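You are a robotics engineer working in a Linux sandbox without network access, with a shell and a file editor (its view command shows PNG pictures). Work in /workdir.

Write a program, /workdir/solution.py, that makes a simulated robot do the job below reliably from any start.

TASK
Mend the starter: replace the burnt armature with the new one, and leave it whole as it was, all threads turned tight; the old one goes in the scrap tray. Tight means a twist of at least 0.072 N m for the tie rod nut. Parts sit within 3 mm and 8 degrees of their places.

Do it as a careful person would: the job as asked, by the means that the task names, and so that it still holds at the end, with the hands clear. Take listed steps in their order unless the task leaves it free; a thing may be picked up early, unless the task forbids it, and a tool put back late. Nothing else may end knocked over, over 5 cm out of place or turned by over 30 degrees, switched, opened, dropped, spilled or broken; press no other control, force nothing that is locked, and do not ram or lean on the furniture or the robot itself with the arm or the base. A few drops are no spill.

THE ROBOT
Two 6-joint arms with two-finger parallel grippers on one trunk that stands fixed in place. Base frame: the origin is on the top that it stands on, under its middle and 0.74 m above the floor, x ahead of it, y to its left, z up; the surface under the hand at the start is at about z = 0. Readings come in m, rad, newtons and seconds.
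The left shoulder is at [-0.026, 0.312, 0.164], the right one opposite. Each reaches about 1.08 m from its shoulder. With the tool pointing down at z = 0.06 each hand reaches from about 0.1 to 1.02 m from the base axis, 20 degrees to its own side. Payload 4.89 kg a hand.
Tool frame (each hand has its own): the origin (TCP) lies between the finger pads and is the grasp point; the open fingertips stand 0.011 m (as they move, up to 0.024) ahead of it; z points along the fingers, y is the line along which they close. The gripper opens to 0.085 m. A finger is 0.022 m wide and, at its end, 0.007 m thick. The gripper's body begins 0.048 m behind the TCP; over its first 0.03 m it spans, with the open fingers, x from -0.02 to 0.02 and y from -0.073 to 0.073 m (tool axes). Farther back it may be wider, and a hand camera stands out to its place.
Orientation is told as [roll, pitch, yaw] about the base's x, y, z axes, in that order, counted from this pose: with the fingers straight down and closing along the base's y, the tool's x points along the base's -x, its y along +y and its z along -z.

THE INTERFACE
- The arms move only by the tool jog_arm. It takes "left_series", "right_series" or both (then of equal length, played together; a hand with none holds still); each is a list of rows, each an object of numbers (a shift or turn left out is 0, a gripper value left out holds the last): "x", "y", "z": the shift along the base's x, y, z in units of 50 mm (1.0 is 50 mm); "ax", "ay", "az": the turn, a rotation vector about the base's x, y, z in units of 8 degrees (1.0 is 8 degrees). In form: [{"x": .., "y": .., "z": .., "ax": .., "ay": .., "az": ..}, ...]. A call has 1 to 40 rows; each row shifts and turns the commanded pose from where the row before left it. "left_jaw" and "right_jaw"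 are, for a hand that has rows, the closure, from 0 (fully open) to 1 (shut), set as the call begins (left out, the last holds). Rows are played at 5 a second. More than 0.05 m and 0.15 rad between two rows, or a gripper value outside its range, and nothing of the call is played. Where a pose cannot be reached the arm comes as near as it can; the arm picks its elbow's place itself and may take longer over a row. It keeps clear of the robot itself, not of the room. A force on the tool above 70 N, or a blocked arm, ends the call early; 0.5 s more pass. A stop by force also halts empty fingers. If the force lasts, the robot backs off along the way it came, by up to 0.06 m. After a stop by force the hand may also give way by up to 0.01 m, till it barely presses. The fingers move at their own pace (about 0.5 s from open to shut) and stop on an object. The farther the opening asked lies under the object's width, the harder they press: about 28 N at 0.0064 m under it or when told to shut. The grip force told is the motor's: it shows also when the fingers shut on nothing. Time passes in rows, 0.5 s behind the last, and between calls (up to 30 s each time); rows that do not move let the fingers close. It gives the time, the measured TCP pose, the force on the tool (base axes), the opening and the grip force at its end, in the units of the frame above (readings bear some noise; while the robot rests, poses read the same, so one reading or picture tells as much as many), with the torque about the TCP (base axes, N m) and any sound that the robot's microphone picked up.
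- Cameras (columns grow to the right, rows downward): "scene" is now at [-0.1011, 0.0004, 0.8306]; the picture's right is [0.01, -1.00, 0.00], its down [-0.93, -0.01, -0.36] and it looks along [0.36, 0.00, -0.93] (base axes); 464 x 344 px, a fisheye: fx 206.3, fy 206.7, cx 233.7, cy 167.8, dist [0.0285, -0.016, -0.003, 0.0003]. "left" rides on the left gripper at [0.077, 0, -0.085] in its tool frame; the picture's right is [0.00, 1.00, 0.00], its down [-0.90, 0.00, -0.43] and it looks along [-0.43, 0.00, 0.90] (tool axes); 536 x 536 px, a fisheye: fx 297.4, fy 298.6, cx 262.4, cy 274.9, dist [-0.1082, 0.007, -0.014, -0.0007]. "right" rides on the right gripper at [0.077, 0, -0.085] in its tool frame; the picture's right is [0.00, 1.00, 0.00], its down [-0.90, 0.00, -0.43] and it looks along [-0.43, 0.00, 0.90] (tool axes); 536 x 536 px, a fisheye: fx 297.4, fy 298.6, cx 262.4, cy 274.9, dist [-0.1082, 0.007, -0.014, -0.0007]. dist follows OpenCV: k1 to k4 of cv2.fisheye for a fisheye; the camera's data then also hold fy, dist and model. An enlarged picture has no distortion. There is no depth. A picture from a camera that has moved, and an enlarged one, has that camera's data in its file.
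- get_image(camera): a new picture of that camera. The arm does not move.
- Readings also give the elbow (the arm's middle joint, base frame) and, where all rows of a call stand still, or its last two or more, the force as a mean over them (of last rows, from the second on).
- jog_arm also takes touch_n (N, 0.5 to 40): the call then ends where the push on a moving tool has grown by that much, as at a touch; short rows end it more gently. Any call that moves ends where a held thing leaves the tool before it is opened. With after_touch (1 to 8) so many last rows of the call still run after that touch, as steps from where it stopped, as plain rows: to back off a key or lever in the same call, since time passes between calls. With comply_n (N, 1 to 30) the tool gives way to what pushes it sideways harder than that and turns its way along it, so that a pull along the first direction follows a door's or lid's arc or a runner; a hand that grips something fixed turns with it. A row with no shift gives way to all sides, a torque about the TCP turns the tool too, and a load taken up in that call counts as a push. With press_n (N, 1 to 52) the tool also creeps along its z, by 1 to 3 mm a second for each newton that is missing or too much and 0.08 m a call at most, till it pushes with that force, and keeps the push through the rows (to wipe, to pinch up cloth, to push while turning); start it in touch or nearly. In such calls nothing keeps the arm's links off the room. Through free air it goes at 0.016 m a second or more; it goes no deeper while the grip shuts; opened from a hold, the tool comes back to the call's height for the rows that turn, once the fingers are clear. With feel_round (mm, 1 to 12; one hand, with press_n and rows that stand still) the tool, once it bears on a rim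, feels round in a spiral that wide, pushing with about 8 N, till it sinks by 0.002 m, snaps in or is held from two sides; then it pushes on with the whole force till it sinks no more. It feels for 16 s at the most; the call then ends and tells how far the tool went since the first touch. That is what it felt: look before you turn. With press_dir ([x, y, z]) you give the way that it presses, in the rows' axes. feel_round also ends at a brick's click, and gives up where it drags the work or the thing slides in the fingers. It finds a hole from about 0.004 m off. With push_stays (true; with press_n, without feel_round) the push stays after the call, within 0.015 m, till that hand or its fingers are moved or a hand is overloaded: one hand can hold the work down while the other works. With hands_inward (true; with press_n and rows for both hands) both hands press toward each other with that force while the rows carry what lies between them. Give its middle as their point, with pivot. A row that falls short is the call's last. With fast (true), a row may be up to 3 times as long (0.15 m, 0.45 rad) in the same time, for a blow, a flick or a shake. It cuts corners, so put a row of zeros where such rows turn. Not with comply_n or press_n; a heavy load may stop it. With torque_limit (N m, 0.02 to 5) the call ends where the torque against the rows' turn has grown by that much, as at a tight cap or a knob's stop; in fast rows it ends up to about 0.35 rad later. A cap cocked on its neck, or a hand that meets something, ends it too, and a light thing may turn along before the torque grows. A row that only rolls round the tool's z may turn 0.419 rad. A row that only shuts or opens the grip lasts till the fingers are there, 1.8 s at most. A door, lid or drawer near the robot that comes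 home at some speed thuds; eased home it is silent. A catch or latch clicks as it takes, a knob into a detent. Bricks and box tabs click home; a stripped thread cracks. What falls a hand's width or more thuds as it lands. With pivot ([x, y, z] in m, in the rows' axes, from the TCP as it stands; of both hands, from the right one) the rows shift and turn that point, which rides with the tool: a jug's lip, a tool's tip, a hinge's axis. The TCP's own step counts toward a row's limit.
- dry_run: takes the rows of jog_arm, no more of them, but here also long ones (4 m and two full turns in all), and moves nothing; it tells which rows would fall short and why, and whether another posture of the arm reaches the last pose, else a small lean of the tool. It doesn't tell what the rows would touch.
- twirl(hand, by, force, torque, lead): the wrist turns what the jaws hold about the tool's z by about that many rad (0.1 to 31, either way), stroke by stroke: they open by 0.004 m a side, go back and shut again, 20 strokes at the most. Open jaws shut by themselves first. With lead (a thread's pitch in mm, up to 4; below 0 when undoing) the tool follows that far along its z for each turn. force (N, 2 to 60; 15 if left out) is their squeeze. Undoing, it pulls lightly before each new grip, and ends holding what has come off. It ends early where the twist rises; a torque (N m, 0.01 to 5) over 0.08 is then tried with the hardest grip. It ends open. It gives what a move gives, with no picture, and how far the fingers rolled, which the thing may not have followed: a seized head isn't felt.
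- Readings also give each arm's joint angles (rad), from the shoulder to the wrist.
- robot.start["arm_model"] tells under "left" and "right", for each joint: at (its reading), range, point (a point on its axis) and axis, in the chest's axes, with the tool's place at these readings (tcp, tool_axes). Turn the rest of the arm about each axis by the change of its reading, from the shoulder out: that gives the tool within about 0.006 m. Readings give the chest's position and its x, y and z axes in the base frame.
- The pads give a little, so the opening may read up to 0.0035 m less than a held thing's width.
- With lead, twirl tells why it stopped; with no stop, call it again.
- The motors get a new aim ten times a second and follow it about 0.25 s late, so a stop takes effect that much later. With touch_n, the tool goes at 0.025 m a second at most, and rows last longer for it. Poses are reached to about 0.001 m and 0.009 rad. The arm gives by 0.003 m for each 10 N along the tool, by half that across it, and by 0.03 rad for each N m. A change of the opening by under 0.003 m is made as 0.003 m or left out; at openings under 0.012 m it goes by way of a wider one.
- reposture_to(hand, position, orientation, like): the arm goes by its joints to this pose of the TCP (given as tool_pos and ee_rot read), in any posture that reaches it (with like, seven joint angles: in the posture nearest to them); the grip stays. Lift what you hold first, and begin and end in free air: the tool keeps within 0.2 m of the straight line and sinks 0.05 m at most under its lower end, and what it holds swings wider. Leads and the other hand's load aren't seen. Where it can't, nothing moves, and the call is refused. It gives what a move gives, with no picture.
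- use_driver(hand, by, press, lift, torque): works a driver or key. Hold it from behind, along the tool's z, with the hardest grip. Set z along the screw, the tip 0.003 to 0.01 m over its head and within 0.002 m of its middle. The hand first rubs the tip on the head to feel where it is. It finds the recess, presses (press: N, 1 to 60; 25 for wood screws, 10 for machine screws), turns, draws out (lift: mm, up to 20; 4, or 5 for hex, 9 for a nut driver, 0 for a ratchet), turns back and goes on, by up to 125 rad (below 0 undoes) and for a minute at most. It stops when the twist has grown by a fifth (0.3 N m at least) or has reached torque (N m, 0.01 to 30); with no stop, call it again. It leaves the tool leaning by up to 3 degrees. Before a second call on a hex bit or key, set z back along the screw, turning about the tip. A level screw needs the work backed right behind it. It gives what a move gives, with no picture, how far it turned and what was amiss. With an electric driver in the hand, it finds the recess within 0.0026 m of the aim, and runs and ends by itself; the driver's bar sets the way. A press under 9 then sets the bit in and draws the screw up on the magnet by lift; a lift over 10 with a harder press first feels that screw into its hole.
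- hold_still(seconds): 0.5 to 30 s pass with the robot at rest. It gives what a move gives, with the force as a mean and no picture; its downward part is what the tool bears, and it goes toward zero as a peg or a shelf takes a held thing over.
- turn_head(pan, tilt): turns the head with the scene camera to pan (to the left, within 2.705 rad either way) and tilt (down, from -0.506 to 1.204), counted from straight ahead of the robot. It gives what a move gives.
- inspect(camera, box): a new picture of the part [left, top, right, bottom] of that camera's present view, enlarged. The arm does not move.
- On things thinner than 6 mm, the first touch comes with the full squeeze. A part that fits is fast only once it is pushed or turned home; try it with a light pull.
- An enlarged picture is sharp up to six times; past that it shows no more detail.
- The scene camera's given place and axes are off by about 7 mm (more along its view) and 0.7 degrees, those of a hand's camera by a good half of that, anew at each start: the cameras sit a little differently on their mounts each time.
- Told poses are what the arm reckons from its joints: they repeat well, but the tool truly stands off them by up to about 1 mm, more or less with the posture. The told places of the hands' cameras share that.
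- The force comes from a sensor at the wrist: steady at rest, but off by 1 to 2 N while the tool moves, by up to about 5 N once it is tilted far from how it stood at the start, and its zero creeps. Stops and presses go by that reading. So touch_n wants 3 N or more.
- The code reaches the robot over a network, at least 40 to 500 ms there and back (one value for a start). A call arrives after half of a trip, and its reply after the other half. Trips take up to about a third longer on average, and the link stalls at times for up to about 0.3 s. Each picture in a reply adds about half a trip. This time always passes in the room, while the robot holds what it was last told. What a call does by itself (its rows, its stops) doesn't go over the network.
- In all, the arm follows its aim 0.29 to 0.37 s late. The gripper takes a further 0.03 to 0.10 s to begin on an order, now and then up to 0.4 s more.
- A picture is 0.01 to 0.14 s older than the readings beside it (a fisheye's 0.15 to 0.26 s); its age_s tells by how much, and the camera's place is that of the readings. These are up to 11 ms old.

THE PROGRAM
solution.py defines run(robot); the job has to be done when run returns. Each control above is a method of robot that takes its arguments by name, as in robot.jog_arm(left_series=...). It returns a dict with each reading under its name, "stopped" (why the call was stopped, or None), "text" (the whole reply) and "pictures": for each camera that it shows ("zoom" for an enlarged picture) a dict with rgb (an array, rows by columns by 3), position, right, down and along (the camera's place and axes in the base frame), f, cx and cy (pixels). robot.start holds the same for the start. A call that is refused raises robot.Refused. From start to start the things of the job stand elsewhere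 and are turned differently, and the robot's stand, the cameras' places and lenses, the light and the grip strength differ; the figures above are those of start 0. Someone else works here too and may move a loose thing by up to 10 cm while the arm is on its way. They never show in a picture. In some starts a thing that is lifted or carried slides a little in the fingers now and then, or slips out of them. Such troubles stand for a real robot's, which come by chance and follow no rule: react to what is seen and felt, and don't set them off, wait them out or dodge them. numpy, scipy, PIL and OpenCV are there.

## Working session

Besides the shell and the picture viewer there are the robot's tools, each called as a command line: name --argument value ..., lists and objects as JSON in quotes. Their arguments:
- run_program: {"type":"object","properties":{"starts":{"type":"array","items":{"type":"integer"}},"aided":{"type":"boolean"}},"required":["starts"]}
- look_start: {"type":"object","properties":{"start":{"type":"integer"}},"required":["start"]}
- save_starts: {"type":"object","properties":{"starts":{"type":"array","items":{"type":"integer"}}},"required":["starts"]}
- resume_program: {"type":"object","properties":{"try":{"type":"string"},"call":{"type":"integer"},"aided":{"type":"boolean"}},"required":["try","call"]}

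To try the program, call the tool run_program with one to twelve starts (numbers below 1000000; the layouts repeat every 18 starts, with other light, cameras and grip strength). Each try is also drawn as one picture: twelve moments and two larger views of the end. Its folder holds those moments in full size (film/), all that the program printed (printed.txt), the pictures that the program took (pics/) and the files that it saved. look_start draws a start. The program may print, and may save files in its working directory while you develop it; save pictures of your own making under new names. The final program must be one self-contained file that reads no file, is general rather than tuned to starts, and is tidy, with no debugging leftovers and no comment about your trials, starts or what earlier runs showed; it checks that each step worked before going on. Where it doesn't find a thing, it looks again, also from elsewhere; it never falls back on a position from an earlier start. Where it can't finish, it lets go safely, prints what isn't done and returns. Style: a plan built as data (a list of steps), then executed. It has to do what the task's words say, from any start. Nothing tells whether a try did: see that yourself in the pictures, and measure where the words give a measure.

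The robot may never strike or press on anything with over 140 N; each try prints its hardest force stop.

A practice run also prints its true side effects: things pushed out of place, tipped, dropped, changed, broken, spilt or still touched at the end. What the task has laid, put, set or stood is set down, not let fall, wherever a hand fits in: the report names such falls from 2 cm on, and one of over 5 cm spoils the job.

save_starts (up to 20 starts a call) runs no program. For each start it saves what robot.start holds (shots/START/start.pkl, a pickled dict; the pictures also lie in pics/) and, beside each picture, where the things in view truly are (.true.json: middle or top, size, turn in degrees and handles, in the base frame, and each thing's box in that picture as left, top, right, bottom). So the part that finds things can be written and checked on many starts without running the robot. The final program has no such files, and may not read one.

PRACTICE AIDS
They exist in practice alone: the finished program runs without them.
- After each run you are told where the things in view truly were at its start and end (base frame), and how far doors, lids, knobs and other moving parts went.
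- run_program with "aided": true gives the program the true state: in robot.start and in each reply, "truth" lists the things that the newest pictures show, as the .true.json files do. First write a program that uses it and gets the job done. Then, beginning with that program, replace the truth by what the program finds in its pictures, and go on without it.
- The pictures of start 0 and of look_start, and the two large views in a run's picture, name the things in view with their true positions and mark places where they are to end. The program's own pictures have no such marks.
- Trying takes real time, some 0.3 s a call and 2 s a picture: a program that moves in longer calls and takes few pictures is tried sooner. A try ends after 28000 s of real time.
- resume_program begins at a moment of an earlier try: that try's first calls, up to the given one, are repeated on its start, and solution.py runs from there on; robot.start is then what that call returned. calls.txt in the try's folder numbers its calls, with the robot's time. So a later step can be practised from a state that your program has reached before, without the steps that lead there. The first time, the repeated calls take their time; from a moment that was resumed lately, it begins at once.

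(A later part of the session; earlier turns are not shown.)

```bash
cd /workdir; cat src/a_geom.py src/b_shapes.py src/c_view.py
```

```text
"""Mend the starter: swap its burnt armature for the new one and close it up tight.

Frames are 4x4 matrices. A part's frame has its origin under its middle and z up its axis, and the
jaws close along its y. A hand's frame sits at the TCP, with z up while the fingers point down.
Lengths are in metres. The job itself is PLAN, at the end of the file.
"""
from contextlib import suppress
from dataclasses import dataclass, field, replace
from functools import cached_property, partial
from itertools import cycle, islice, product

import cv2
import numpy as np
from numpy.linalg import inv, norm
from scipy.ndimage import binary_dilation, distance_transform_edt, label, map_coordinates, uniform_filter
from scipy.spatial.transform import Rotation

UP = np.array([0.0, 0.0, 1.0])
QUARTER, HALF, FULL = np.pi / 2, np.pi, 2 * np.pi
PAD = 0.0185        # from the TCP down to where the pads take things
TIPS = 0.024        # from the TCP down to the fingertips


class Trouble(Exception):
    """Something did not work out; the step is tried again from what is seen then."""


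class Cramped(Trouble):
    """The working arm has no room for a move; the other one may have."""


# ---------------------------------------------------------------- frames

def frame(place=(), yaw=0.0, pitch=0.0, roll=0.0):
    pose = np.eye(4)
    pose[:3, :3] = Rotation.from_euler('xyz', [roll, pitch, yaw]).as_matrix()
    pose[:len(place), 3] = place
    return pose


def shift(x=0.0, y=0.0, z=0.0):
    pose = np.eye(4)
    pose[:3, 3] = x, y, z
    return pose


def nudge(six):
    """The frame for a shift and a rotation vector."""
    pose = shift(*six[:3])
    pose[:3, :3] = Rotation.from_rotvec(six[3:]).as_matrix()
    return pose


def apply(pose, points):
    return np.asarray(points, float) @ pose[:3, :3].T + pose[:3, 3]


def yaw_of(pose):
    return np.arctan2(-pose[0, 1], pose[1, 1])


def pitch_of(pose):
    return np.arctan2(pose[0, 2], pose[2, 2])


def lean_of(pose):
    return np.arccos(np.clip(pose[2, 2], -1, 1))


def on_its_side(pose):
    return abs(pose[2, 2]) < np.cos(QUARTER / 2)


def wrap(angle, period=FULL):
    return (angle + period / 2) % period - period / 2


def apart(a, b):
    """The level distance between two frames."""
    return norm(a[:2, 3] - b[:2, 3])


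def between(some, others):
    """The least gap between two sets of balls (x, y, z, radius)."""
    return np.min(norm(some[:, None, :3] - others[:, :3], axis=-1) - some[:, 3:] - others[:, 3])


def spread(reach, step):
    """Evenly spaced values from -reach to reach, with 0 among them."""
    return np.arange(-round(reach / step), round(reach / step) + 1) * step


def around(count):
    """That many points on the unit circle."""
    angle = np.arange(count) * FULL / count
    return np.c_[np.cos(angle), np.sin(angle)]


# ---------------------------------------------------------------- what the things look like
# An outline is a table of edge points: each row holds a point, its tangent and the way it faces.

SPACING = 0.001
SURE = 0.3          # the score from which an outline counts as seen
LEANS = np.radians([0, 10, -10, 20, -20, 30, -30])


def rim(circles, z, side=0, top=0):
    """The level, convex edge round some circles (x, y, radius) at height z.

    With `side` 1 it shows only where it faces the camera, with -1 only where it faces away;
    `top` lets it show from above as well or, if it is negative, from below.
    """
    cloud = np.vstack([(x, y) + radius * around(96) for x, y, radius in circles])
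    hull = cv2.convexHull((cloud * 1000).astype(np.float32))[:, 0].astype(float) / 1000
    legs = np.roll(hull, -1, 0) - hull
    length = norm(legs, axis=1)
    ends = np.cumsum(length)
    count = round(ends[-1] / SPACING)
    run = (np.arange(count) + 0.5) * ends[-1] / count
    leg = np.searchsorted(ends, run)
    along = legs[leg] / length[leg, None]
    points = hull[leg] + along * (run - ends[leg] + length[leg])[:, None]
    ones = np.ones(count)
    return np.c_[points, z * ones, along, 0 * ones, side * along[:, 1], -side * along[:, 0], top * ones]


def circle(radius, z, x=0.0, **showing):
    return rim([(x, 0, radius)], z, **showing)


def box(length, width, z, radius=0.0, **showing):
    corners = product((length / 2 - radius, radius - length / 2), (width / 2 - radius, radius - width / 2), [radius])
    return rim(corners, z, **showing)


def flanks(radius, low, high, hidden=0.0):
    """The two sides of an upright cylinder, seen from along x; `hidden` hides them from above."""
    return np.array([(0, y, z, 0, 0, 1, x, 0, -hidden)
                     for x in (1, -1) for y in (radius, -radius) for z in np.arange(low, high, SPACING)])


def moved(outline, pose):
    turn = pose[:3, :3].T
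    return np.c_[apply(pose, outline[:, :3]), outline[:, 3:6] @ turn, outline[:, 6:] @ turn]


ROD, ROD_TOP, COVER_TOP = 0.039, 0.141, 0.128
ROD_END = circle(0.003, ROD_TOP)
BASE_PLATE = box(0.1284, 0.1044, 0.010, 0.008)
CASE_RIM = np.vstack([circle(0.028, 0.0975), circle(0.0255, 0.0975)])


@dataclass(eq=False)
class Thing:
    """Something on the bench, and what is known of where it is."""
    name: str
    outline: np.ndarray
    radius: float
    height: float
    period: float               # the turn that brings it onto itself; 0 if it is round
    colour: str = None          # by which it can be picked out from afar
    tilts: tuple = ()           # the pitches, other than upright, at which it can come to rest
    perches: tuple = ()         # the heights at which it can come to rest on the starter
    profile: np.ndarray = None  # its outline when it lies on its side, if that differs
    clear: float = SURE         # the score from which it is not looked for any further
    lost: bool = False          # whether its pose is only a guess
    pose: np.ndarray = field(default_factory=lambda: np.eye(4))

    @property
    def middle(self):
        return apply(self.pose, UP * self.height / 2)

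    @property
    def points(self):
        return apply(self.pose, self.outline[:, :3])

    @property
    def reach(self):
        return np.hypot(self.radius, self.height / 2)

    @property
    def small(self):
        """Whether one picture is too little to tell how high it is, or if it is upside down."""
        return self.reach < 0.015

    @property
    def tilt(self):
        """Its pitch to the nearest quarter turn; 0 if it is upright."""
        return QUARTER * round(pitch_of(frame(yaw=-yaw_of(self.pose)) @ self.pose) / QUARTER)

    @property
    def lying(self):
        return on_its_side(self.pose)

    @property
    def level(self):
        """The height of what it rests on."""
        return self.middle[2] - (self.radius if self.lying else self.height / 2)

    @property
    def freedom(self):
        """How far a rough pose of it may be off while it rests at its level, along and about its own axes."""
        return (0, 0.002, 0.002, 0.05, 0, 0) if self.lying else (0.002, 0.002, 0, 0, 0, 0.05 * bool(self.period))

    def outline_at(self, pose):
        return self.profile if self.profile is not None and on_its_side(pose) else self.outline

    def resting(self, place, yaw, tilt=0.0):
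        """Its pose when it rests at that pitch with its middle over that place."""
        rise = self.radius if abs(tilt) == QUARTER else self.height / 2
        return frame(place, yaw) @ frame(UP * rise, pitch=tilt) @ shift(z=-self.height / 2)


@dataclass(eq=False)
class Part(Thing):
    """A part of the starter."""
    seat: np.ndarray = None     # its place in the starter's frame
    entry: float = 0.0          # the height of its foot a little before it meets its guides
    leeway: float = 0.003       # how far over its seat it may seem to rest and still be on its guides
    grip: float = 0.0           # the height on it where the pads take it; if it has fallen, they take its middle
    width: float = 0.0          # what the jaws read there
    girth: float = 0.0          # what they read when it has fallen over
    play: float = 0.0           # how much wider the jaws are on their way round it
    weight: float = 0.0         # in newtons
    swing: float = QUARTER      # the pitch that it is given at a time when it has fallen
    threaded: bool = False
    place: str = 'starter'      # 'starter', 'loose', 'hand' or 'tray'
    snags: tuple = ()           # the yaws at which the fingers could not get round it

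    @property
    def span(self):
        return self.girth if self.tilt else self.width

    @property
    def hang(self):
        """How far it may reach under the TCP when it is held."""
        return PAD + (self.reach if self.tilt else self.grip)

    @property
    def turns(self):
        """The yaws, counted from its own, at which the jaws can close on it."""
        two_ways = self.lying or (self.place == 'starter' and not self.threaded)
        return np.arange(0, FULL - 0.01, HALF if two_ways else self.period or FULL / 8)

    def hand(self, turn, lean, z=None, aside=0.0):
        """The hand's pose with the pads at the part, or at height z over it, and the fingertips off the ground."""
        pads = self.middle if self.tilt else apply(self.pose, UP * self.grip)
        drawn_back = 0.013 * (self.span / 0.085) ** 2       # the fingertips, by jaws that wide
        lowest = self.level + 0.001 + (TIPS - drawn_back - PAD) * np.cos(lean) + 0.011 * abs(np.sin(lean))
        at = frame((*pads[:2], max(z or pads[2], lowest)), yaw_of(self.pose) + turn)
        return at @ frame([aside - drawn_back * np.sin(lean)], pitch=lean) @ shift(z=PAD)

    def grips(self):
        """The ways to take it; at a nut on its rod, with room to turn."""
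        if self.place == 'starter':
            sweep = (0, 0.5, -0.5, 1, -1) if self.threaded else [0]
            return [[self.hand(turn + swept, 0) for swept in sweep] for turn in self.turns]
        return [[self.hand(turn, lean, aside=aside)] for turn, lean, aside in product(self.turns, LEANS, (0, 0.006, -0.006))]

    def footprints(self, grip):
        """A table of points on the ground where the fingers come down and close for that grip."""
        across = np.linspace(self.span / 2 + 0.005, (self.span + self.play) / 2 + 0.008, 4)
        under = frame((*apply(grip, -PAD * UP)[:2], self.level + 0.005), yaw_of(grip))
        return apply(under, [[(x, y, 0) for x in spread(0.012, 0.003)] for y in (*across, *-across)])

    def turnings(self):
        """The ways to take it where it has fallen, lift it, pitch it toward upright and set it down again.

        A flat part that is upside down is set on its edge beyond the balance, to tip over from there.
        """
        high, low = self.level + self.reach + 0.03, self.level + (self.height / 2 if self.lying else self.radius)
        ways = []
        for turn, lean in product(self.turns, np.radians([55, 50, 45, 35, -35, -45, -50, -55])):
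            end = lean - np.sign(lean) * self.swing
            if abs(end) < 1 and (not self.lying or lean * self.tilt * np.cos(turn) > 0):
                ways.append([self.hand(turn, *stop) for stop in ((lean,), (lean, high), (end, high), (end, low))])
        return ways


def nut(name, x):
    corners = [(*corner, 0) for corner in 0.012 / np.sqrt(3) * around(6)]
    flange = [circle(0.0074, 0.0012, side=1, top=0.1), circle(0.0074, 0, side=1, top=-5)]
    outline = np.vstack([*flange, rim(corners, 0.012, side=1, top=5), circle(0.0038, 0.012, top=1),
                         circle(0.0038, 0, top=-1)])
    # On its side it rests on a flat, with the flange propping that end up.
    profile = np.vstack([*flange, moved(rim(corners, 0.012, side=1, top=0.5), frame(yaw=QUARTER)),
                         flanks(0.0069, 0.002, 0.012), moved(flanks(0.0035, 0.002, 0.012), shift(-0.006))])
    return Part(name, outline, 0.008, 0.012, FULL / 6, tilts=(QUARTER,), perches=(COVER_TOP,), clear=0.5,
                profile=moved(profile, frame((0.0004,), pitch=0.14)), seat=shift(x, 0, COVER_TOP), entry=0.145,
                leeway=0.0085, grip=0.008, width=0.012, girth=0.014, play=0.01, threaded=True)


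def end_cover():
    plate = [(0, 0, 0.0287), (ROD, 0, 0.0092), (-ROD, 0, 0.0092)]
    outline = np.vstack([rim(plate, 0.0222, side=-1, top=0.05), rim(plate, 0.0145, side=1, top=-0.05),
                         circle(0.0111, 0.027, top=1), *(circle(0.0038, 0.023, x, top=1) for x in (ROD, -ROD)),
                         *(circle(radius, 0, top=-1) for radius in (0.029, 0.0248)), circle(0.0042, 0.015, top=-1)])
    return Part('end cover', outline, 0.049, 0.027, HALF, tilts=(HALF,), perches=(0.105, 0.115, 0.126), clear=0.45,
                seat=shift(z=0.105), entry=0.134, grip=0.010, width=0.058, girth=0.057, play=0.027, weight=1.0,
                swing=np.radians(100))


def brush_plate():
    brushes = [moved(box(0.008, 0.008, 0.012, top=1), frame(yaw=(k + 0.5) * QUARTER) @ shift(0.019)) for k in range(4)]
    outline = np.vstack([circle(0.0282, 0.012, top=1), circle(0.0242, 0.012, top=1), *brushes,
                         circle(0.0282, 0, top=-1), circle(0.0135, 0, top=-1)])
    return Part('brush plate', outline, 0.028, 0.012, QUARTER, tilts=(HALF,), perches=(0.093, 0.102, 0.11), clear=0.6,
                seat=shift(z=0.093), entry=0.118, grip=0.0065, width=0.056, girth=0.056, play=0.02, weight=1.0,
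                swing=np.radians(105))


def armature(name, **known):
    shaft = [circle(0.0026, 0.1085, top=1), circle(0.0041, 0.1073, top=1),
             flanks(0.005, 0.001, 0.022, hidden=1.5), flanks(0.0039, 0.098, 0.107, hidden=1.5)]
    commutator = [circle(0.0107, 0.0973, side=1, top=2), flanks(0.011, 0.078, 0.097)]
    core = [circle(0.0181, 0.0666, side=1, top=0.3), circle(0.0202, 0.0663, side=1, top=0.3),
            circle(0.0198, 0.0328, side=1, top=-0.1), flanks(0.0206, 0.033, 0.066)]
    return Part(name, np.vstack(shaft + commutator + core), 0.02, 0.108, 0, tilts=(QUARTER,), perches=(0.013, 0.022),
                clear=0.45, seat=shift(z=0.013), entry=0.072, leeway=0.008, grip=0.092, width=0.022, girth=0.04,
                play=0.018, weight=5.4, **known)


def scrap_tray():
    outline = np.vstack([box(0.16, 0.13, 0.04, 0.014), box(0.152, 0.122, 0.04, 0.01)])
    return Thing('scrap tray', outline, 0.1, 0.04, HALF, 'red', lost=True)


# ---------------------------------------------------------------- pictures

# Bounds on how much redder, yellower and brighter than the bench's wood a colour is, on a log scale.
COLOURS = {'wood': ((-0.07, -0.14, -9), (0.08, 0.2, 9)),
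           'blue': ((-9, -9, -9), (-0.3, -0.55, 9)),
           'red': ((0.55, -0.8, -9), (9, -0.1, 9)),
           'copper': ((0.2, 0, -9), (1, 1.5, 9)),
           'pale': ((-0.3, -0.6, 0), (-0.09, -0.2, 9))}
WOOD = np.array([0.18, 0.36, 4.9])
CELL = 0.004
GROUND = np.stack(np.meshgrid(np.arange(0, 0.75, CELL), np.arange(-0.85, 0.25, CELL), indexing='ij'), -1)


class View:
    """One picture with its camera; `mount` corrects the camera's told place."""

    def __init__(self, picture, mount=np.zeros(6)):
        self.picture, self.mount = picture, mount
        self.rgb = np.asarray(picture['rgb'], np.float32)
        self.told = shift(*picture['position'])
        self.told[:3, :3] = np.transpose([picture[axis] for axis in ('right', 'down', 'along')])

    @property
    def camera(self):
        return self.told @ nudge(self.mount)

    def project(self, points):
        camera, lens = self.camera, self.picture
        x, y, z = np.moveaxis((points - camera[:3, 3]) @ camera[:3, :3], -1, 0)
        if lens.get('model') == 'fisheye':
            radius = np.hypot(x, y) + 1e-12
            angle = np.minimum(np.arctan2(radius, z), 1.25)
            scale = angle * np.polyval([*lens['dist'][::-1], 1], angle ** 2) / radius
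        else:
            scale = 1 / np.maximum(z, 1e-3)
        return np.stack([lens['cx'] + lens['f'] * scale * x, lens['cy'] + lens.get('fy', lens['f']) * scale * y], -1)

    def pixel(self, point):
        """The size of one pixel at that point."""
        return abs((point - self.camera[:3, 3]) @ self.camera[:3, 2]) / self.picture['f']

    def frame_round(self, points):
        """The square [left, top, right, bottom] of this picture that holds the points."""
        at, size = self.project(points), np.array(self.rgb.shape[1::-1]) - 1
        side = np.clip(np.ptp(at, axis=0).max(), size.min() / 6, size.min())
        corner = np.clip((at.min(0) + at.max(0) - side) / 2, 0, size - side)
        return [int(v) for v in (*corner, *(corner.astype(int) + int(side)))]

    @cached_property
    def tint(self):
        """How much redder, yellower and brighter than the bench's wood each pixel is."""
        red, green, blue = np.moveaxis(np.log(cv2.blur(self.rgb, (3, 3)) + 8), -1, 0)
        tint = np.dstack([red - green, green - blue, green])
        woody = np.all(abs(tint - WOOD) < (0.1, 0.18, 9), -1)
        return tint - (np.median(tint[woody], 0) if woody.any() else WOOD)

    def shows(self, colour, points):
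        """Which of a table of points lie in the picture and show that colour."""
        at, (low, high) = self.project(points).astype(np.float32), COLOURS[colour]
        tint = cv2.remap(self.tint, at, None, cv2.INTER_NEAREST, borderValue=[np.inf] * 3)
        return np.all((tint > low) & (tint < high), -1)

    def ground(self, colour, z=0.0):
        """Which cells of GROUND, raised to height z, show that colour."""
        return self.shows(colour, np.dstack([GROUND, np.full(GROUND.shape[:2], z)]))

    def patch(self, colour, z, allowed):
        """The middle of the largest patch of that colour in the allowed cells that stands on wood, or None."""
        mask, wood = self.ground(colour, z) & allowed, self.ground('wood', z)
        if colour != 'red':
            mask &= ~binary_dilation(self.ground('red', z), iterations=3)
        patches, count = label(mask)
        best, middle = 3.0, None
        for cells in (patches == k for k in range(1, count + 1)):
            if cells.sum() > best:
                worth = cells.sum() * wood[binary_dilation(cells, iterations=8) & ~cells].mean()
                if worth > best:
                    best, middle = worth, (GROUND[cells].min(0) + GROUND[cells].max(0)) / 2
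        return middle

    def edges(self, outline, pose):
        """Which of the outline's points show, where they lie in the picture, and their normals."""
        outline = moved(outline, pose)
        points, sight = outline[:, :3], self.camera[:3, 3] - outline[:, :3]
        at = self.project(points)
        shown = np.sum(outline[:, 6:] * sight, 1) >= 0
        shown &= abs(np.sum(outline[:, 3:6] * sight, 1)) < 0.94 * norm(sight, axis=1)
        shown &= np.all((at > 4) & (at < np.array(self.rgb.shape[1::-1]) - 5), 1)
        tangent = self.project(points + 1e-4 * outline[:, 3:6]) - at
        return shown, at, tangent[:, ::-1] * [1, -1] / (norm(tangent, axis=1)[:, None] + 1e-12)

    def edge_field(self, blur):
        """Per pixel, the doubled angle of the edge there, as a vector of length 0 to 1."""
        image = cv2.GaussianBlur(np.log(self.rgb + 25), (0, 0), blur)
        gx, gy = (cv2.Sobel(image, -1, *axes) * blur / 8 for axes in ((1, 0), (0, 1)))
        strength = np.sum(gx ** 2 + gy ** 2, -1) + 0.05 ** 2
        return np.dstack([np.sum(gx ** 2 - gy ** 2, -1), np.sum(2 * gx * gy, -1)]) / strength[..., None]

    def nearest_edges(self, at, normal, reach):
        """How far along each normal the clearest edge lies, and how clear it is (0 to 1)."""
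        steps = spread(reach + 1.5, 0.5)
        line = at[:, None] + steps[:, None] * normal[:, None]
        image = cv2.GaussianBlur(self.rgb, (0, 0), 0.9)
        colour = np.dstack([map_coordinates(image[..., c], [line[..., 1], line[..., 0]], order=1, mode='nearest')
                            for c in range(3)])
        slope = norm(colour[:, 4:] - colour[:, :-4], axis=-1) / (colour.mean((1, 2))[:, None] + 25)
        left, middle, right = slope[:, :-2], slope[:, 1:-1], slope[:, 2:]
        where = steps[3:-3] + 0.25 * (right - left) / np.maximum(2 * middle - left - right, 1e-9)
        clear = np.where((middle > left) & (middle >= right), middle ** 2 / (middle ** 2 + 0.15 ** 2), 0)
        best = np.arange(len(at)), np.argmax(clear * np.exp(-(steps[3:-3] / reach) ** 2), 1)
        return np.where(clear[best] > 0, where[best], 0), clear[best]


def largest(mask):
    """The largest patch of a mask."""
    patches, _ = label(mask)
    return mask & (patches == np.argmax(np.bincount(patches[mask], minlength=1)))


def search(view, outline, poses, radius, step, odds=None):
    """Slide the outline level from each of the poses; the best pose and its score (0 to 1). `odds` weighs the slides."""
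    field = view.edge_field(max(1.0, 0.6 * step / view.pixel(apply(poses[0], outline[:, :3]).mean(0))))
    line = spread(radius, step)
    grid = np.array([(x, y, 0) for x, y in product(line, line) if np.hypot(x, y) <= radius + step / 2])
    weights = odds(grid) if odds else np.ones(len(grid))
    outline = outline[::max(1, round(step / SPACING))]
    best, best_score, best_worth = poses[0], 0.0, 0.0
    for pose in poses:
        shown, _, normal = view.edges(outline, pose)
        if shown.sum() < 8:
            continue
        nx, ny = normal[shown].T
        doubled = np.c_[nx ** 2 - ny ** 2, 2 * nx * ny]
        points = apply(pose, outline[shown, :3])
        seen = (cv2.remap(field, view.project(points + slides[:, None]).astype(np.float32), None, cv2.INTER_LINEAR)
                for slides in np.array_split(grid, 1 + len(grid) // 2000))
        scores = np.concatenate([np.mean(np.sum(edges * doubled, -1), -1) for edges in seen])
        k = np.argmax(scores * weights)
        if scores[k] * weights[k] > best_worth:
            best, best_score, best_worth = shift(*grid[k]) @ pose, float(scores[k]), scores[k] * weights[k]
    return best, best_score


def refine(views, outline, pose, give, mount_give=(0,) * 6, reaches=(4, 3, 2, 1.5, 1.5)):
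    """Pull the outline onto the edges in the views, by robust least squares.

    `give` and `mount_give` say how far the pose and the views' mount may be off, axis by axis.
    """
    give = np.r_[give, mount_give]
    free, mount = np.flatnonzero(give), views[0].mount
    unit = np.eye(len(free))

    def placed(change):
        full = np.zeros(12)
        full[free] = change * give[free]
        for each in views:
            each.mount = mount + full[6:]
        return pose @ nudge(full[:6])

    change = np.zeros(len(free))
    for reach in reaches:
        rows = []
        for view in views:
            shown, at, normal = view.edges(outline, placed(change))
            at, normal, points = at[shown], normal[shown], outline[shown, :3]
            if shown.any():
                found = view.nearest_edges(at, normal, reach)
                moves = [view.project(apply(placed(change + 1e-3 * axis), points)) - at for axis in unit]
                rows.append((1e3 * np.sum(moves * normal[None], -1).T, *found))
        if not rows:
            break
        slope, gap, clear = map(np.concatenate, zip(*rows))
        step = np.zeros(len(free))
        for _ in range(6):
            weight = clear / (1 + ((gap - slope @ step) / (0.35 * reach)) ** 2) ** 2 / 4
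            step = np.linalg.solve(slope.T * weight @ slope + unit, slope.T * weight @ gap - change)
        change = change + step
    return placed(change)
```

```bash
cd /workdir; cat src/d_arm.py src/e_job.py
```

```text
# ---------------------------------------------------------------- the arms

STRETCH = 0.811     # the farthest that the wrist is taken from the shoulder
# Balls (x, y, z, radius) round the fingers, the gripper's body and the camera, in the hand's frame.
HAND_BALLS = np.array([(0, y * side, z, radius) for side in (1, -1)
                       for y, z, radius in ((0.03, -0.005, 0.015), (0.052, 0.03, 0.021), (0.052, 0.065, 0.021))]
                      + [(0, 0, 0.11, 0.042), (0, 0, 0.17, 0.042), (-0.075, 0, 0.1, 0.028)])
TRUNK_BALLS = np.array([(-0.1, 0, z, 0.048) for z in np.linspace(0.05, 0.65, 13)])


class Arm:
    """One arm with its gripper and its camera."""

    def __init__(self, robot, side, way_to_rest):
        self.robot, self.side, self.way_to_rest = robot, side, way_to_rest
        self.sign = 1 if side == 'right' else -1
        self.shoulder = np.array([0.06, -0.42 * self.sign, 0.164])
        self.reading = robot.start
        self.whole_view = View(robot.start['pictures'][side])
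        self.lens = inv(self.pose) @ self.whole_view.told
        self.mount = None
        self.dead_ends = []     # the poses that it has fallen short of in the present step
        self.pedestal = np.array([(*self.shoulder[:2], z, radius) for z, radius in ((0.04, 0.085), (0.11, 0.07))])
        self.resting_links = np.vstack([*self.links(way_to_rest[-1])[:, ::2], self.pedestal, TRUNK_BALLS])

    def do(self, control, **arguments):
        """Call a control of the robot; why it stopped early, if it did."""
        self.reading = getattr(self.robot, control)(**arguments)
        return self.reading['stopped']

    def read(self, name):
        return self.reading[f'{self.side}_{name}']

    @property
    def pose(self):
        return frame(self.read('tool_pos'), *self.read('ee_rot')[::-1])

    @property
    def holding(self):
        return self.read('gripper_force') > 2 and self.read('grip_width') > 0.004

    def swing(self, pose):
        """The angle of the arm's plane with the hand at that pose."""
        x, y, _ = apply(pose, 0.242 * UP) - self.shoulder
        return np.arctan2(y, x) - self.sign * np.arcsin(min(1.0, 0.134 / np.hypot(x, y)))

    def wrist_turn(self, pose):
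        """How far the wrist's last joint is from the middle of its range, anticlockwise from above."""
        return wrap(yaw_of(pose) - self.swing(pose))

    def links(self, pose):
        """Balls round the arm's links with the hand at that pose, or None if that is out of reach."""
        wrist, swing = apply(pose, 0.242 * UP), self.swing(pose)
        out = np.array([np.cos(swing), np.sin(swing), 0])
        across = np.cross(UP, out)
        bend = np.cross(across, pose[:3, 2])
        knuckle = wrist - 0.1 * bend / norm(bend)
        ahead, up = (knuckle - self.shoulder) @ out, knuckle[2] - self.shoulder[2]
        span = np.hypot(ahead, up)
        if not 0.15 < span < STRETCH or norm((wrist - self.shoulder)[:2]) < 0.16:
            return None
        slope = np.arctan2(up, ahead) + np.arccos((0.425 ** 2 + span ** 2 - 0.392 ** 2) / (0.85 * span))
        elbow = self.shoulder + 0.425 * (np.cos(slope) * out + np.sin(slope) * UP)
        inward = self.sign * across
        limbs = [(self.shoulder, self.shoulder + 0.158 * inward, 0.06),
                 (self.shoulder + 0.138 * inward, elbow + 0.138 * inward, 0.05),
                 (elbow, elbow + 0.147 * inward, 0.06), (elbow, knuckle - 0.127 * inward, 0.04),
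                 (knuckle - 0.147 * inward, knuckle, 0.042), (knuckle, wrist, 0.045)]
        return np.array([np.c_[np.linspace(a, b, 8), np.full(8, radius)] for a, b, radius in limbs])

    def within_reach(self, pose):
        """That pose, drawn toward the shoulder as far as it takes to reach it."""
        toward = (self.shoulder - pose[:3, 3]) * (1, 1, 0)
        for distance in np.arange(0, 0.15, 0.005):
            nearer = shift(*toward * distance / norm(toward)) @ pose
            if self.links(nearer) is not None:
                return nearer
        return pose

    def coordinates(self, pose):
        """Place, yaw, pitch and roll, with the yaw unwound as the wrist has to turn."""
        roll, pitch, yaw = Rotation.from_matrix(pose[:3, :3]).as_euler('xyz')
        return np.r_[pose[:3, 3], self.swing(pose) + wrap(yaw - self.swing(pose)), pitch, roll]

    def line(self, start, end, stride, turn=0.13):
        """The poses along the straight way from start to end, without the start."""
        start, end = self.coordinates(start), self.coordinates(end)
        count = int(max(norm(end[:3] - start[:3]) / stride, norm(end[3:] - start[3:]) / turn)) + 1
        return [self.within_reach(frame(values[:3], *values[3:])) for values in np.linspace(start, end, count + 1)[1:]]

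    def rows(self, goals, *steps):
        """The rows that lead straight through the goals."""
        poses = [self.pose]
        for goal in goals:
            poses += self.line(poses[-1], goal, *steps)
        rows = []
        for before, after in zip(poses, poses[1:]):
            turn = Rotation.from_matrix(after[:3, :3] @ before[:3, :3].T).as_rotvec()
            row = np.r_[(after - before)[:3, 3] / 0.05, turn / np.radians(8)]
            rows.append(dict(zip(('x', 'y', 'z', 'ax', 'ay', 'az'), row.tolist())))
        return rows

    def can_go(self, *goals):
        """Whether the robot finds the way through the goals in reach and clear of itself."""
        if any(np.allclose(goal[:2], end[:2], atol=0.02) for goal, end in product(goals[1:], self.dead_ends)):
            return False
        ways = (self.rows(goals, 0.04 * coarse, 0.13 * coarse) for coarse in (1, 1.5, 2, 3, 5, 10))
        rows = next(rows for rows in ways if len(rows) <= 40)
        return 'short' not in self.robot.dry_run(**{f'{self.side}_series': rows})['text']

    def move(self, *goals, stride=0.04, opening=None, **options):
        """Go straight through the goals; whether a touch or anything else stopped the arm."""
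        rows = self.rows(goals, stride)
        if opening is not None:
            options[f'{self.side}_jaw'] = 1 - opening / 0.085
        return any(self.do('jog_arm', **{f'{self.side}_series': rows[first:first + 40]}, **options)
                   for first in range(0, len(rows), 40))

    def go(self, goal, **options):
        """A move that has to arrive."""
        if self.move(goal, **options):
            raise Trouble(f'the {self.side} arm was stopped: {self.reading["stopped"]}')
        if norm((self.pose - goal)[:3, 3]) > 0.006:
            self.dead_ends.append(goal)
            raise Trouble(f'the {self.side} arm fell short')

    def at_height(self, z):
        """The hand's pose, straight above or below where it is."""
        return shift(z=z - self.pose[2, 3]) @ self.pose

    def line_up(self, goal, point):
        """Go to the goal, and correct until that point of the hand's frame is right at its place."""
        if not np.allclose(self.pose[:3, :3], goal[:3, :3], atol=0.008) or apart(self.pose, goal) > 0.002:
            self.go(goal)
        for slack in np.linspace(0.0004, 0.0008, 5):
            missing = apply(goal, point) - apply(self.pose, point)
            if norm(missing * (1, 1, 0.7)) < slack:
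                return
            self.go(shift(*missing - missing.clip(-0.001, 0.001) / 3) @ self.pose)

    def jaws(self, opening):
        self.do('jog_arm', **{f'{self.side}_series': [{}] * 3, f'{self.side}_jaw': max(0.0, 1 - opening / 0.085)})

    def twist(self):
        """The mean torque on the wrist about the vertical."""
        readings = []
        for _ in range(4):
            self.do('hold_still', seconds=0.5)
            readings.append(self.read('moment')[2])
        return np.mean(readings)

    def picture(self, points, margin=0.012):
        """An enlarged picture of the points, with a level margin round them."""
        self.do('hold_still', seconds=0.5)
        self.whole_view.told = self.pose @ self.lens
        mount = self.whole_view.mount = np.zeros(6) if self.mount is None else self.mount
        cloud = np.vstack([np.add(points, (*margin * way, 0)) for way in around(12)])
        reply = self.robot.inspect(camera=self.side, box=self.whole_view.frame_round(cloud))
        return View(reply['pictures']['zoom'], mount)


# ---------------------------------------------------------------- the work place

CRUISE = ROD_TOP + 0.016    # nothing that the hand carries goes across lower than this
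ROOM = 0.02                 # a gap that counts as ample
NO_ROOM = -0.008            # the gap at which the balls round the arm are more than generous
SELF_GAP = 0.018            # what the robot keeps between its own parts
YAWS = np.arange(8) * FULL / 8
# Where the hand stands over the starter to set up its camera: quarter turns, and offsets to choose from.
STANDS = ((0, [0.08]), (0, [0]), (1, [0.08, 0.04, 0]), (2, [0]), (2, [0.08, 0.04]), (3, [0.08, 0.04, 0]))


class Bench:
    """The robot at its bench: what it knows of the things there, and how it gets about and looks."""

    def __init__(self, robot):
        self.robot = robot
        self.arms = [Arm(robot, 'left', [shift(0.35, 0.15, 0.4)]),
                     Arm(robot, 'right', [shift(0.33, -0.33, 0.65), frame((0.13, -0.12, 0.69), 0.9)])]
        self.arm = self.worker = None               # the arm that is out, and the one that suits the starter
        self.held = self.hold = None                # the part in the jaws, and its pose in the hand's frame
        self.wood = self.wall = self.leaflets = None
        self.surroundings = None                    # the view from above of the part that is to be taken
        self.pans = cycle((-0.6, -0.9, -0.3))
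        parts = [nut('first nut', ROD), nut('second nut', -ROD), end_cover(), brush_plate(),
                 armature('burnt armature'), armature('new armature', colour='copper', place='loose')]
        self.parts = {part.name: part for part in parts}
        self.starter = Thing('starter', self.starter_outline(), 0.06, ROD_TOP, HALF, 'blue')
        self.tray = scrap_tray()

    def other(self, arm):
        return self.arms[arm is self.arms[0]]

    def parts_in(self, *places):
        return [part for part in self.parts.values() if part.place in places]

    def starter_outline(self):
        """The starter as it looks from above with the parts that are on it now."""
        on = {part.name: part for part in self.parts_in('starter')}
        top = on.get('end cover') or on.get('brush plate')
        return np.vstack([BASE_PLATE, moved(top.outline, top.seat) if top else CASE_RIM,
                          *(moved(ROD_END, shift(x)) for x in (ROD, -ROD))])

    @property
    def hang(self):
        """How far the fingers, or what they hold, reach under the TCP."""
        return self.held.hang if self.held else TIPS

    # -- keeping clear

    def posts(self):
        """Upright cylinders (x, y, radius, height) round what stands on the bench."""
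        posts = [(*self.starter.pose[:2, 3], 0.03, 0.132)]
        posts += [(*apply(self.starter.pose, (x, 0, 0))[:2], 0.01, ROD_TOP) for x in (ROD, -ROD)]
        for part in self.parts_in('loose'):
            radius, height = (part.reach, 2 * part.radius) if part.lying else (part.radius + 0.1 * part.height, part.height)
            posts.append((*part.middle[:2], radius, part.level + height))
        return np.array(posts)

    def to_leaflets(self, points):
        """How far each point is from the leaflets, which lean back from their front edges."""
        x, y, z = points.T[..., None]
        before = 0.9 * (self.leaflets[:, 0] + 0.5 * z - x)
        return np.hypot(before.clip(0), y - self.leaflets[:, 1]).min(1, initial=1.0)

    def gap(self, arm, pose, posts, at):
        """The least gap round the arm, up to ROOM; the hand may come close to the posts `at` its work."""
        links = arm.links(pose)
        if links is None or abs(arm.wrist_turn(pose)) > 2.85:
            return -1.0
        hand, forearm = np.c_[apply(pose, HAND_BALLS[:, :3]), HAND_BALLS[:, 3]], np.vstack(links[3:])
        # The arm stays over the small things that lie about, and over taller ones away from the work.
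        for balls, clutter in (hand[-3:], 0.015), (forearm, 0.05):
            away = norm(balls[:, :2] - self.starter.pose[:2, 3], axis=1) + balls[:, 3] > 0.5
            if np.any(balls[:, 2] - balls[:, 3] < np.where(away, 0.2, clutter)):
                return -1.0
        others = (norm(posts[:, :2] - at[:2], axis=1) > posts[:, 2] + 0.012) | (posts[:, 3] > at[2] + 0.05)
        resting = self.other(arm).resting_links
        own = min(between(hand, np.vstack([*links[:2], arm.pedestal, resting])), between(forearm, resting)) - SELF_GAP
        gaps = [ROOM, own]
        for balls, things in ((links.reshape(-1, 4), posts), (hand, posts[others])):
            x, y, z, radius = balls.T[..., None]
            beside = np.hypot(x - things[:, 0], y - things[:, 1]) - things[:, 2]
            gaps += [np.min(np.hypot(beside.clip(0), (z - things[:, 3]).clip(0)) - radius, initial=ROOM),
                     np.min(y - radius - self.wall), np.min(self.to_leaflets(balls[:, :3]) - balls[:, 3])]
        return min(gaps)

    def above(self, pose, hang=0.0):
        """The pose raised until what hangs from the hand is at cruising height."""
        return self.arm.within_reach(shift(z=max(0.0, CRUISE + max(hang, self.hang) - pose[2, 3])) @ pose)

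    def room(self, way, posts, hang=0.0):
        """The least gap round the arm in some poses in a row, and on its way there."""
        arm, at, room = self.arm, apply(way[0], -PAD * UP), ROOM
        for pose in way:
            room = min(room, self.gap(arm, pose, posts, at))
            if room < NO_ROOM:
                return room
        top = self.above(way[0], hang)
        down, across = (top, *arm.line(top, way[0], 0.06, 1.0)), arm.line(self.above(arm.pose), top, 0.1, 1.0)
        return min(room, *(self.gap(arm, pose, posts, at) for pose in down),
                   *(self.gap(arm, pose, posts, at) + ROOM / 2 for pose in across))

    def passable(self, way, hang=0.0):
        """Whether the robot itself agrees to some poses in a row, and to the way there."""
        stops = way[::-1][::1 + len(way) // 7][::-1]
        return self.arm.can_go(self.above(self.arm.pose), self.above(way[0], hang), way[0], *stops)

    def ranked(self, ways, hang, enough, drawback):
        """The ways with enough room as they come; then the others by room, an upright hand and an easy wrist."""
        posts, rated = self.posts(), []
        for way in ways:
            room = self.room(way, posts, hang)
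            if room > enough:
                yield way
            elif room > NO_ROOM:
                strain = 0.012 * np.mean([lean_of(pose) for pose in way]) + 0.0004 * abs(self.arm.wrist_turn(way[0]))
                rated.append((strain + drawback(way[0]) - room, way))
        yield from (way for _, way in sorted(rated, key=lambda pair: pair[0]))

    def best(self, ways, what, hang=0.0, enough=np.inf, drawback=lambda pose: 0.0):
        """The best of the ways that is passable."""
        for way in islice(self.ranked(ways, hang, enough, drawback), 30):
            if self.passable(way, hang):
                return way
        raise Cramped(f'the {self.arm.side} arm has no room to {what}')

    def travel(self, goal, opening=None):
        """Up, across at cruising height and down to the goal."""
        for stop, jaws in (self.above(self.arm.pose), None), (self.above(goal), opening), (goal, None):
            if jaws or not np.allclose(stop[:3, 3], self.arm.pose[:3, 3], atol=0.002) \
                    or not np.allclose(stop, self.arm.pose, atol=0.02):
                self.arm.go(stop, opening=jaws, stride=0.03 if self.held else 0.04)

    def use(self, arm):
        """Send the arm that is out to rest and bring out this one, or none."""
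        if self.arm not in (arm, None):
            for stop in self.above(self.arm.pose, 0.12), *self.arm.way_to_rest:
                self.arm.go(stop)
        if arm not in (self.arm, None):
            for stop in arm.way_to_rest[-2::-1]:
                arm.go(stop)
        self.arm = arm
        if arm and arm.mount is None:
            self.calibrate()

    # -- looking

    def overview(self):
        """The bench from the head camera, with both arms out of the way."""
        arm = self.arm
        self.use(None)
        self.robot.turn_head(pan=next(self.pans), tilt=1.1)
        whole = View(self.robot.get_image(camera='scene')['pictures']['scene'])
        area = np.array(list(product((0.05, 0.6), (-0.72, 0.1), [0])))
        view = View(self.robot.inspect(camera='scene', box=whole.frame_round(area))['pictures']['zoom'])
        self.use(arm)
        return view

    def look(self, points, margin, level=0.0, yaws=YAWS):
        """A picture of the points, with the camera as straight over them as the arm allows."""
        level, middle = max(level, CRUISE + self.hang + 0.005), (np.min(points, 0) + np.max(points, 0)) / 2
        ways = [[frame(middle[:2], yaw, lean) @ shift(0.08, 0, level / np.cos(lean) + 0.08 * np.tan(lean))]
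                for yaw, lean in product(yaws, LEANS)]
        self.travel(self.best(ways, 'look there')[0])
        return self.arm.picture(points, margin)

    def spot(self, view, thing, within=np.inf):
        """Place a thing roughly by its colour, within that distance of where it was; whether it shows."""
        near = norm(GROUND - thing.middle[:2], axis=-1) < within
        middle = view.patch(thing.colour, {'blue': 0.01, 'red': 0.025, 'copper': 0.055}[thing.colour], near)
        if middle is not None:
            thing.pose, thing.lost = frame(middle, yaw_of(thing.pose)), True
        return middle is not None

    def stances(self, thing, place, step, tilt=0.0):
        """All the ways in which the thing may rest at that place and pitch."""
        if tilt == QUARTER:
            yaws = np.arange(0, FULL, 3 * step / thing.height)
        elif thing.period:
            count = 2 + int(thing.period * thing.radius / step / 1.5)
            yaws = yaw_of(thing.pose) + np.linspace(-0.5, 0.5, count) * thing.period
        else:
            yaws = [yaw_of(self.arm.pose)]
        return [thing.resting(place, yaw, tilt) for yaw in yaws]

    def footing(self, view, thing, places):
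        """Less than 1 for a small thing at places low down and off the wood, where bolts and holes look like it."""
        wood = uniform_filter(view.ground('wood').astype(float), 9)
        share = map_coordinates(wood, (places[:, :2] - GROUND[0, 0]).T / CELL, order=1)
        return np.where((places[:, 2] < 0.05) & thing.small, np.minimum(0.55 + 0.7 * share, 1), 1)

    def odds(self, view, thing, places, decoys):
        """How likely the thing is at each of the places: more so near where it was, and not where others are."""
        taken = [(decoy, 0.006) for decoy in decoys]
        for other in self.parts.values():
            if other is not thing and thing.tilts and (other.threaded or other.place != 'starter'):
                middle = apply(self.starter.pose, other.seat[:3, 3]) if other.place == 'starter' else other.middle
                taken.append((middle, min(thing.reach, other.reach)))
        vacant = np.all([self.to_leaflets(places * (1, 1, 0)) > 0.01,
                         *(norm((places - middle)[:, :2], axis=1) > radius for middle, radius in taken)], 0)
        return vacant * self.footing(view, thing, places) / (1 + 2 * norm((places - thing.middle)[:, :2], axis=1))

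    def match(self, view, thing, pose, radius, lifts=(0.0,), turn=0.06):
        """The pose near the given one at which the thing's outline fits the picture, and its score."""
        if on_its_side(pose):
            turns = spread(max(turn, 0.12 * thing.small), 0.02)
        else:
            turns = spread(turn, 0.001 / thing.radius) if thing.period else [yaw_of(self.arm.pose) - yaw_of(pose)]
        middle = shift(*apply(pose, UP * thing.height / 2))
        poses = [middle @ frame(UP * lift, yaw) @ inv(middle) @ pose for yaw, lift in product(turns, lifts)]
        return search(view, thing.outline_at(pose), poses, radius, 0.0007)

    def identify(self, view, thing, sites, step, decoys=()):
        """The thing's likeliest pose, any way up, round any of the sites (place, radius); and its score."""
        found, give = [(-np.inf, thing.pose, 0.0)], 0.003 if thing.tilts and not thing.small else 0.0
        for (place, radius), tilt in product(sites, (0.0, *thing.tilts)):
            stances = self.stances(thing, place, step, tilt)
            outline = thing.outline_at(stances[0])
            pose, score = search(view, outline, stances, radius, step,
                                 lambda slides: self.odds(view, thing, place + slides, decoys))
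            if score > SURE:
                odds = self.odds(view, thing, apply(pose, [UP * thing.height / 2]), decoys)[0]
                pose, score = self.match(view, thing, pose, step, spread(give, 0.003))
                worth = (odds * score - 0.7 * SURE) * np.sqrt(view.edges(outline, pose)[0].sum())
                found.append((worth, pose, score))
        return max(found, key=lambda each: each[0])[1:]

    def hunt(self, thing, attempt, decoys):
        """A wide look for a thing round where it was; later attempts look from elsewhere. Whether it shows."""
        perches = thing.perches if norm(thing.middle[:2] - self.starter.pose[:2, 3]) < 0.06 else ()
        centre = thing.middle[:2] + 0.14 * around(4)[attempt % 4] * (attempt > 3)
        try:
            view = self.look([(*centre, 0)], 0.13, level=0.27)
        except Cramped:
            if attempt <= 3:
                raise
            return False
        places = [centre] if attempt == 1 else [centre, *(centre + 0.115 * around(6))]
        if thing.colour and attempt != 2 and self.spot(view, thing, 0.2 if attempt <= 3 else np.inf):
            places = [thing.middle[:2]]
        sites = [(np.r_[place, 0], 0.07) for place in places] + [(apply(self.starter.pose, UP * z), 0.05) for z in perches]
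        thing.pose, score = self.identify(view, thing, sites, np.clip(thing.reach / 20, 0.001, 0.003), decoys)
        return score > SURE

    def examine(self, thing, yaws):
        """A close look at where the thing is thought to be: the score, the pose and the picture."""
        if thing.lost and thing.tilts:
            view = self.look([thing.middle], thing.reach + 0.012, yaws=yaws)
            sites = [(np.r_[thing.middle[:2], thing.level + lift], 0.008) for lift in ([0] if thing.small else (0.003, 0.01))]
            pose, score = self.identify(view, thing, sites, 0.001)
        else:
            view = self.look(thing.points, 0.022, yaws=yaws)
            pose, score = self.match(view, thing, thing.pose, 0.008, turn=min(0.05 + 0.004 / thing.radius, 0.55))
        seen = replace(thing, pose=pose)
        score *= self.footing(view, thing, seen.middle[None])[0]
        return score, refine([view], thing.outline_at(pose), pose, seen.freedom), view

    def find(self, thing):
        """See from above exactly where a thing is, and which way up; the picture."""
        self.starter.outline = self.starter_outline()
        last, decoys, sightings = thing.pose, [], [(0.0, None, None)]
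        for attempt in range(int(thing.lost), 8):
            if attempt == 3 and thing.colour and not self.held and self.spot(self.overview(), thing):
                last = thing.pose
            if not attempt or self.hunt(thing, attempt, decoys):
                sightings.append(self.examine(thing, yaw_of(thing.pose) + (YAWS[::4] if thing is self.starter else YAWS)))
                if sightings[-1][0] > thing.clear:
                    break
                decoys += [thing.middle] * bool(attempt)
            thing.pose, thing.lost = last, True
        score, pose, view = max(sightings, key=lambda each: each[0])
        if score < SURE:
            raise Trouble(f'the {thing.name} is not to be seen')
        thing.pose, thing.lost = pose, False
        return view

    def calibrate(self):
        """Learn how the working hand's camera sits, by looking at the starter from all round."""
        arm, starter = self.arm, self.starter
        starter.outline = self.starter_outline()
        if starter.lost:
            view = self.look(starter.points, 0.06, level=0.27)
            stances = [shift(z=z) @ pose for z in spread(0.01, 0.01)
                       for pose in self.stances(starter, starter.middle[:2], 0.003)]
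            rough, score = search(view, starter.outline, stances, 0.04, 0.003)
            if score < SURE:
                raise Trouble('the starter is not to be seen')
            starter.pose = frame(rough[:2, 3], yaw_of(rough))
        stands = [[starter.pose @ frame(yaw=turn * QUARTER) @ shift(x, 0, 0.19) for x in offsets]
                  for turn, offsets in STANDS]
        views, rows, tops = [], [0.1 * np.eye(2, 5)], [0.1 * starter.pose[:2, 3]]
        for poses in sorted(stands, key=lambda poses: arm.wrist_turn(poses[0])):
            poses = [pose for pose in poses if self.room([pose], self.posts()) > 0.005 and self.passable([pose])]
            if not poses:
                continue
            self.travel(poses[0], opening=0.085)
            view = arm.picture(starter.points, 0.025)
            poses = [shift(z=z) @ starter.pose for z in spread(0.02, 0.004)]
            pose, _ = search(view, starter.outline, poses, 0.024, 0.002)
            pose, score = self.match(view, starter, pose, 0.003, spread(0.004, 0.001))
            if score > SURE:
                pose = refine([view], starter.outline, pose, (0.002,) * 3 + (0.01, 0.01, 0.03))
                views.append(view)
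                rows.append(np.c_[np.eye(3)[:, :2], -view.told[:3, :3]])
                tops.append(apply(pose, 0.13 * UP) - 0.13 * UP)
        if len(views) < 2 + starter.lost:
            starter.lost = True
            raise Cramped(f'the {arm.side} camera has too few views of the starter')
        solution = np.linalg.lstsq(np.vstack(rows), np.concatenate(tops), rcond=None)[0]
        views[0].mount = np.r_[solution[2:], 0, 0, 0]
        pose = refine(views, starter.outline, frame(solution[:2], yaw_of(starter.pose)),
                      (0.005, 0.005, 0, 0.001, 0.001, 0.05), (0.004,) * 3 + (0.01,) * 3, (8, 6, 4, 3, 2, 1.5, 1.5))
        arm.mount, starter.pose, starter.lost = views[0].mount, frame(pose[:2, 3], yaw_of(pose)), False
```

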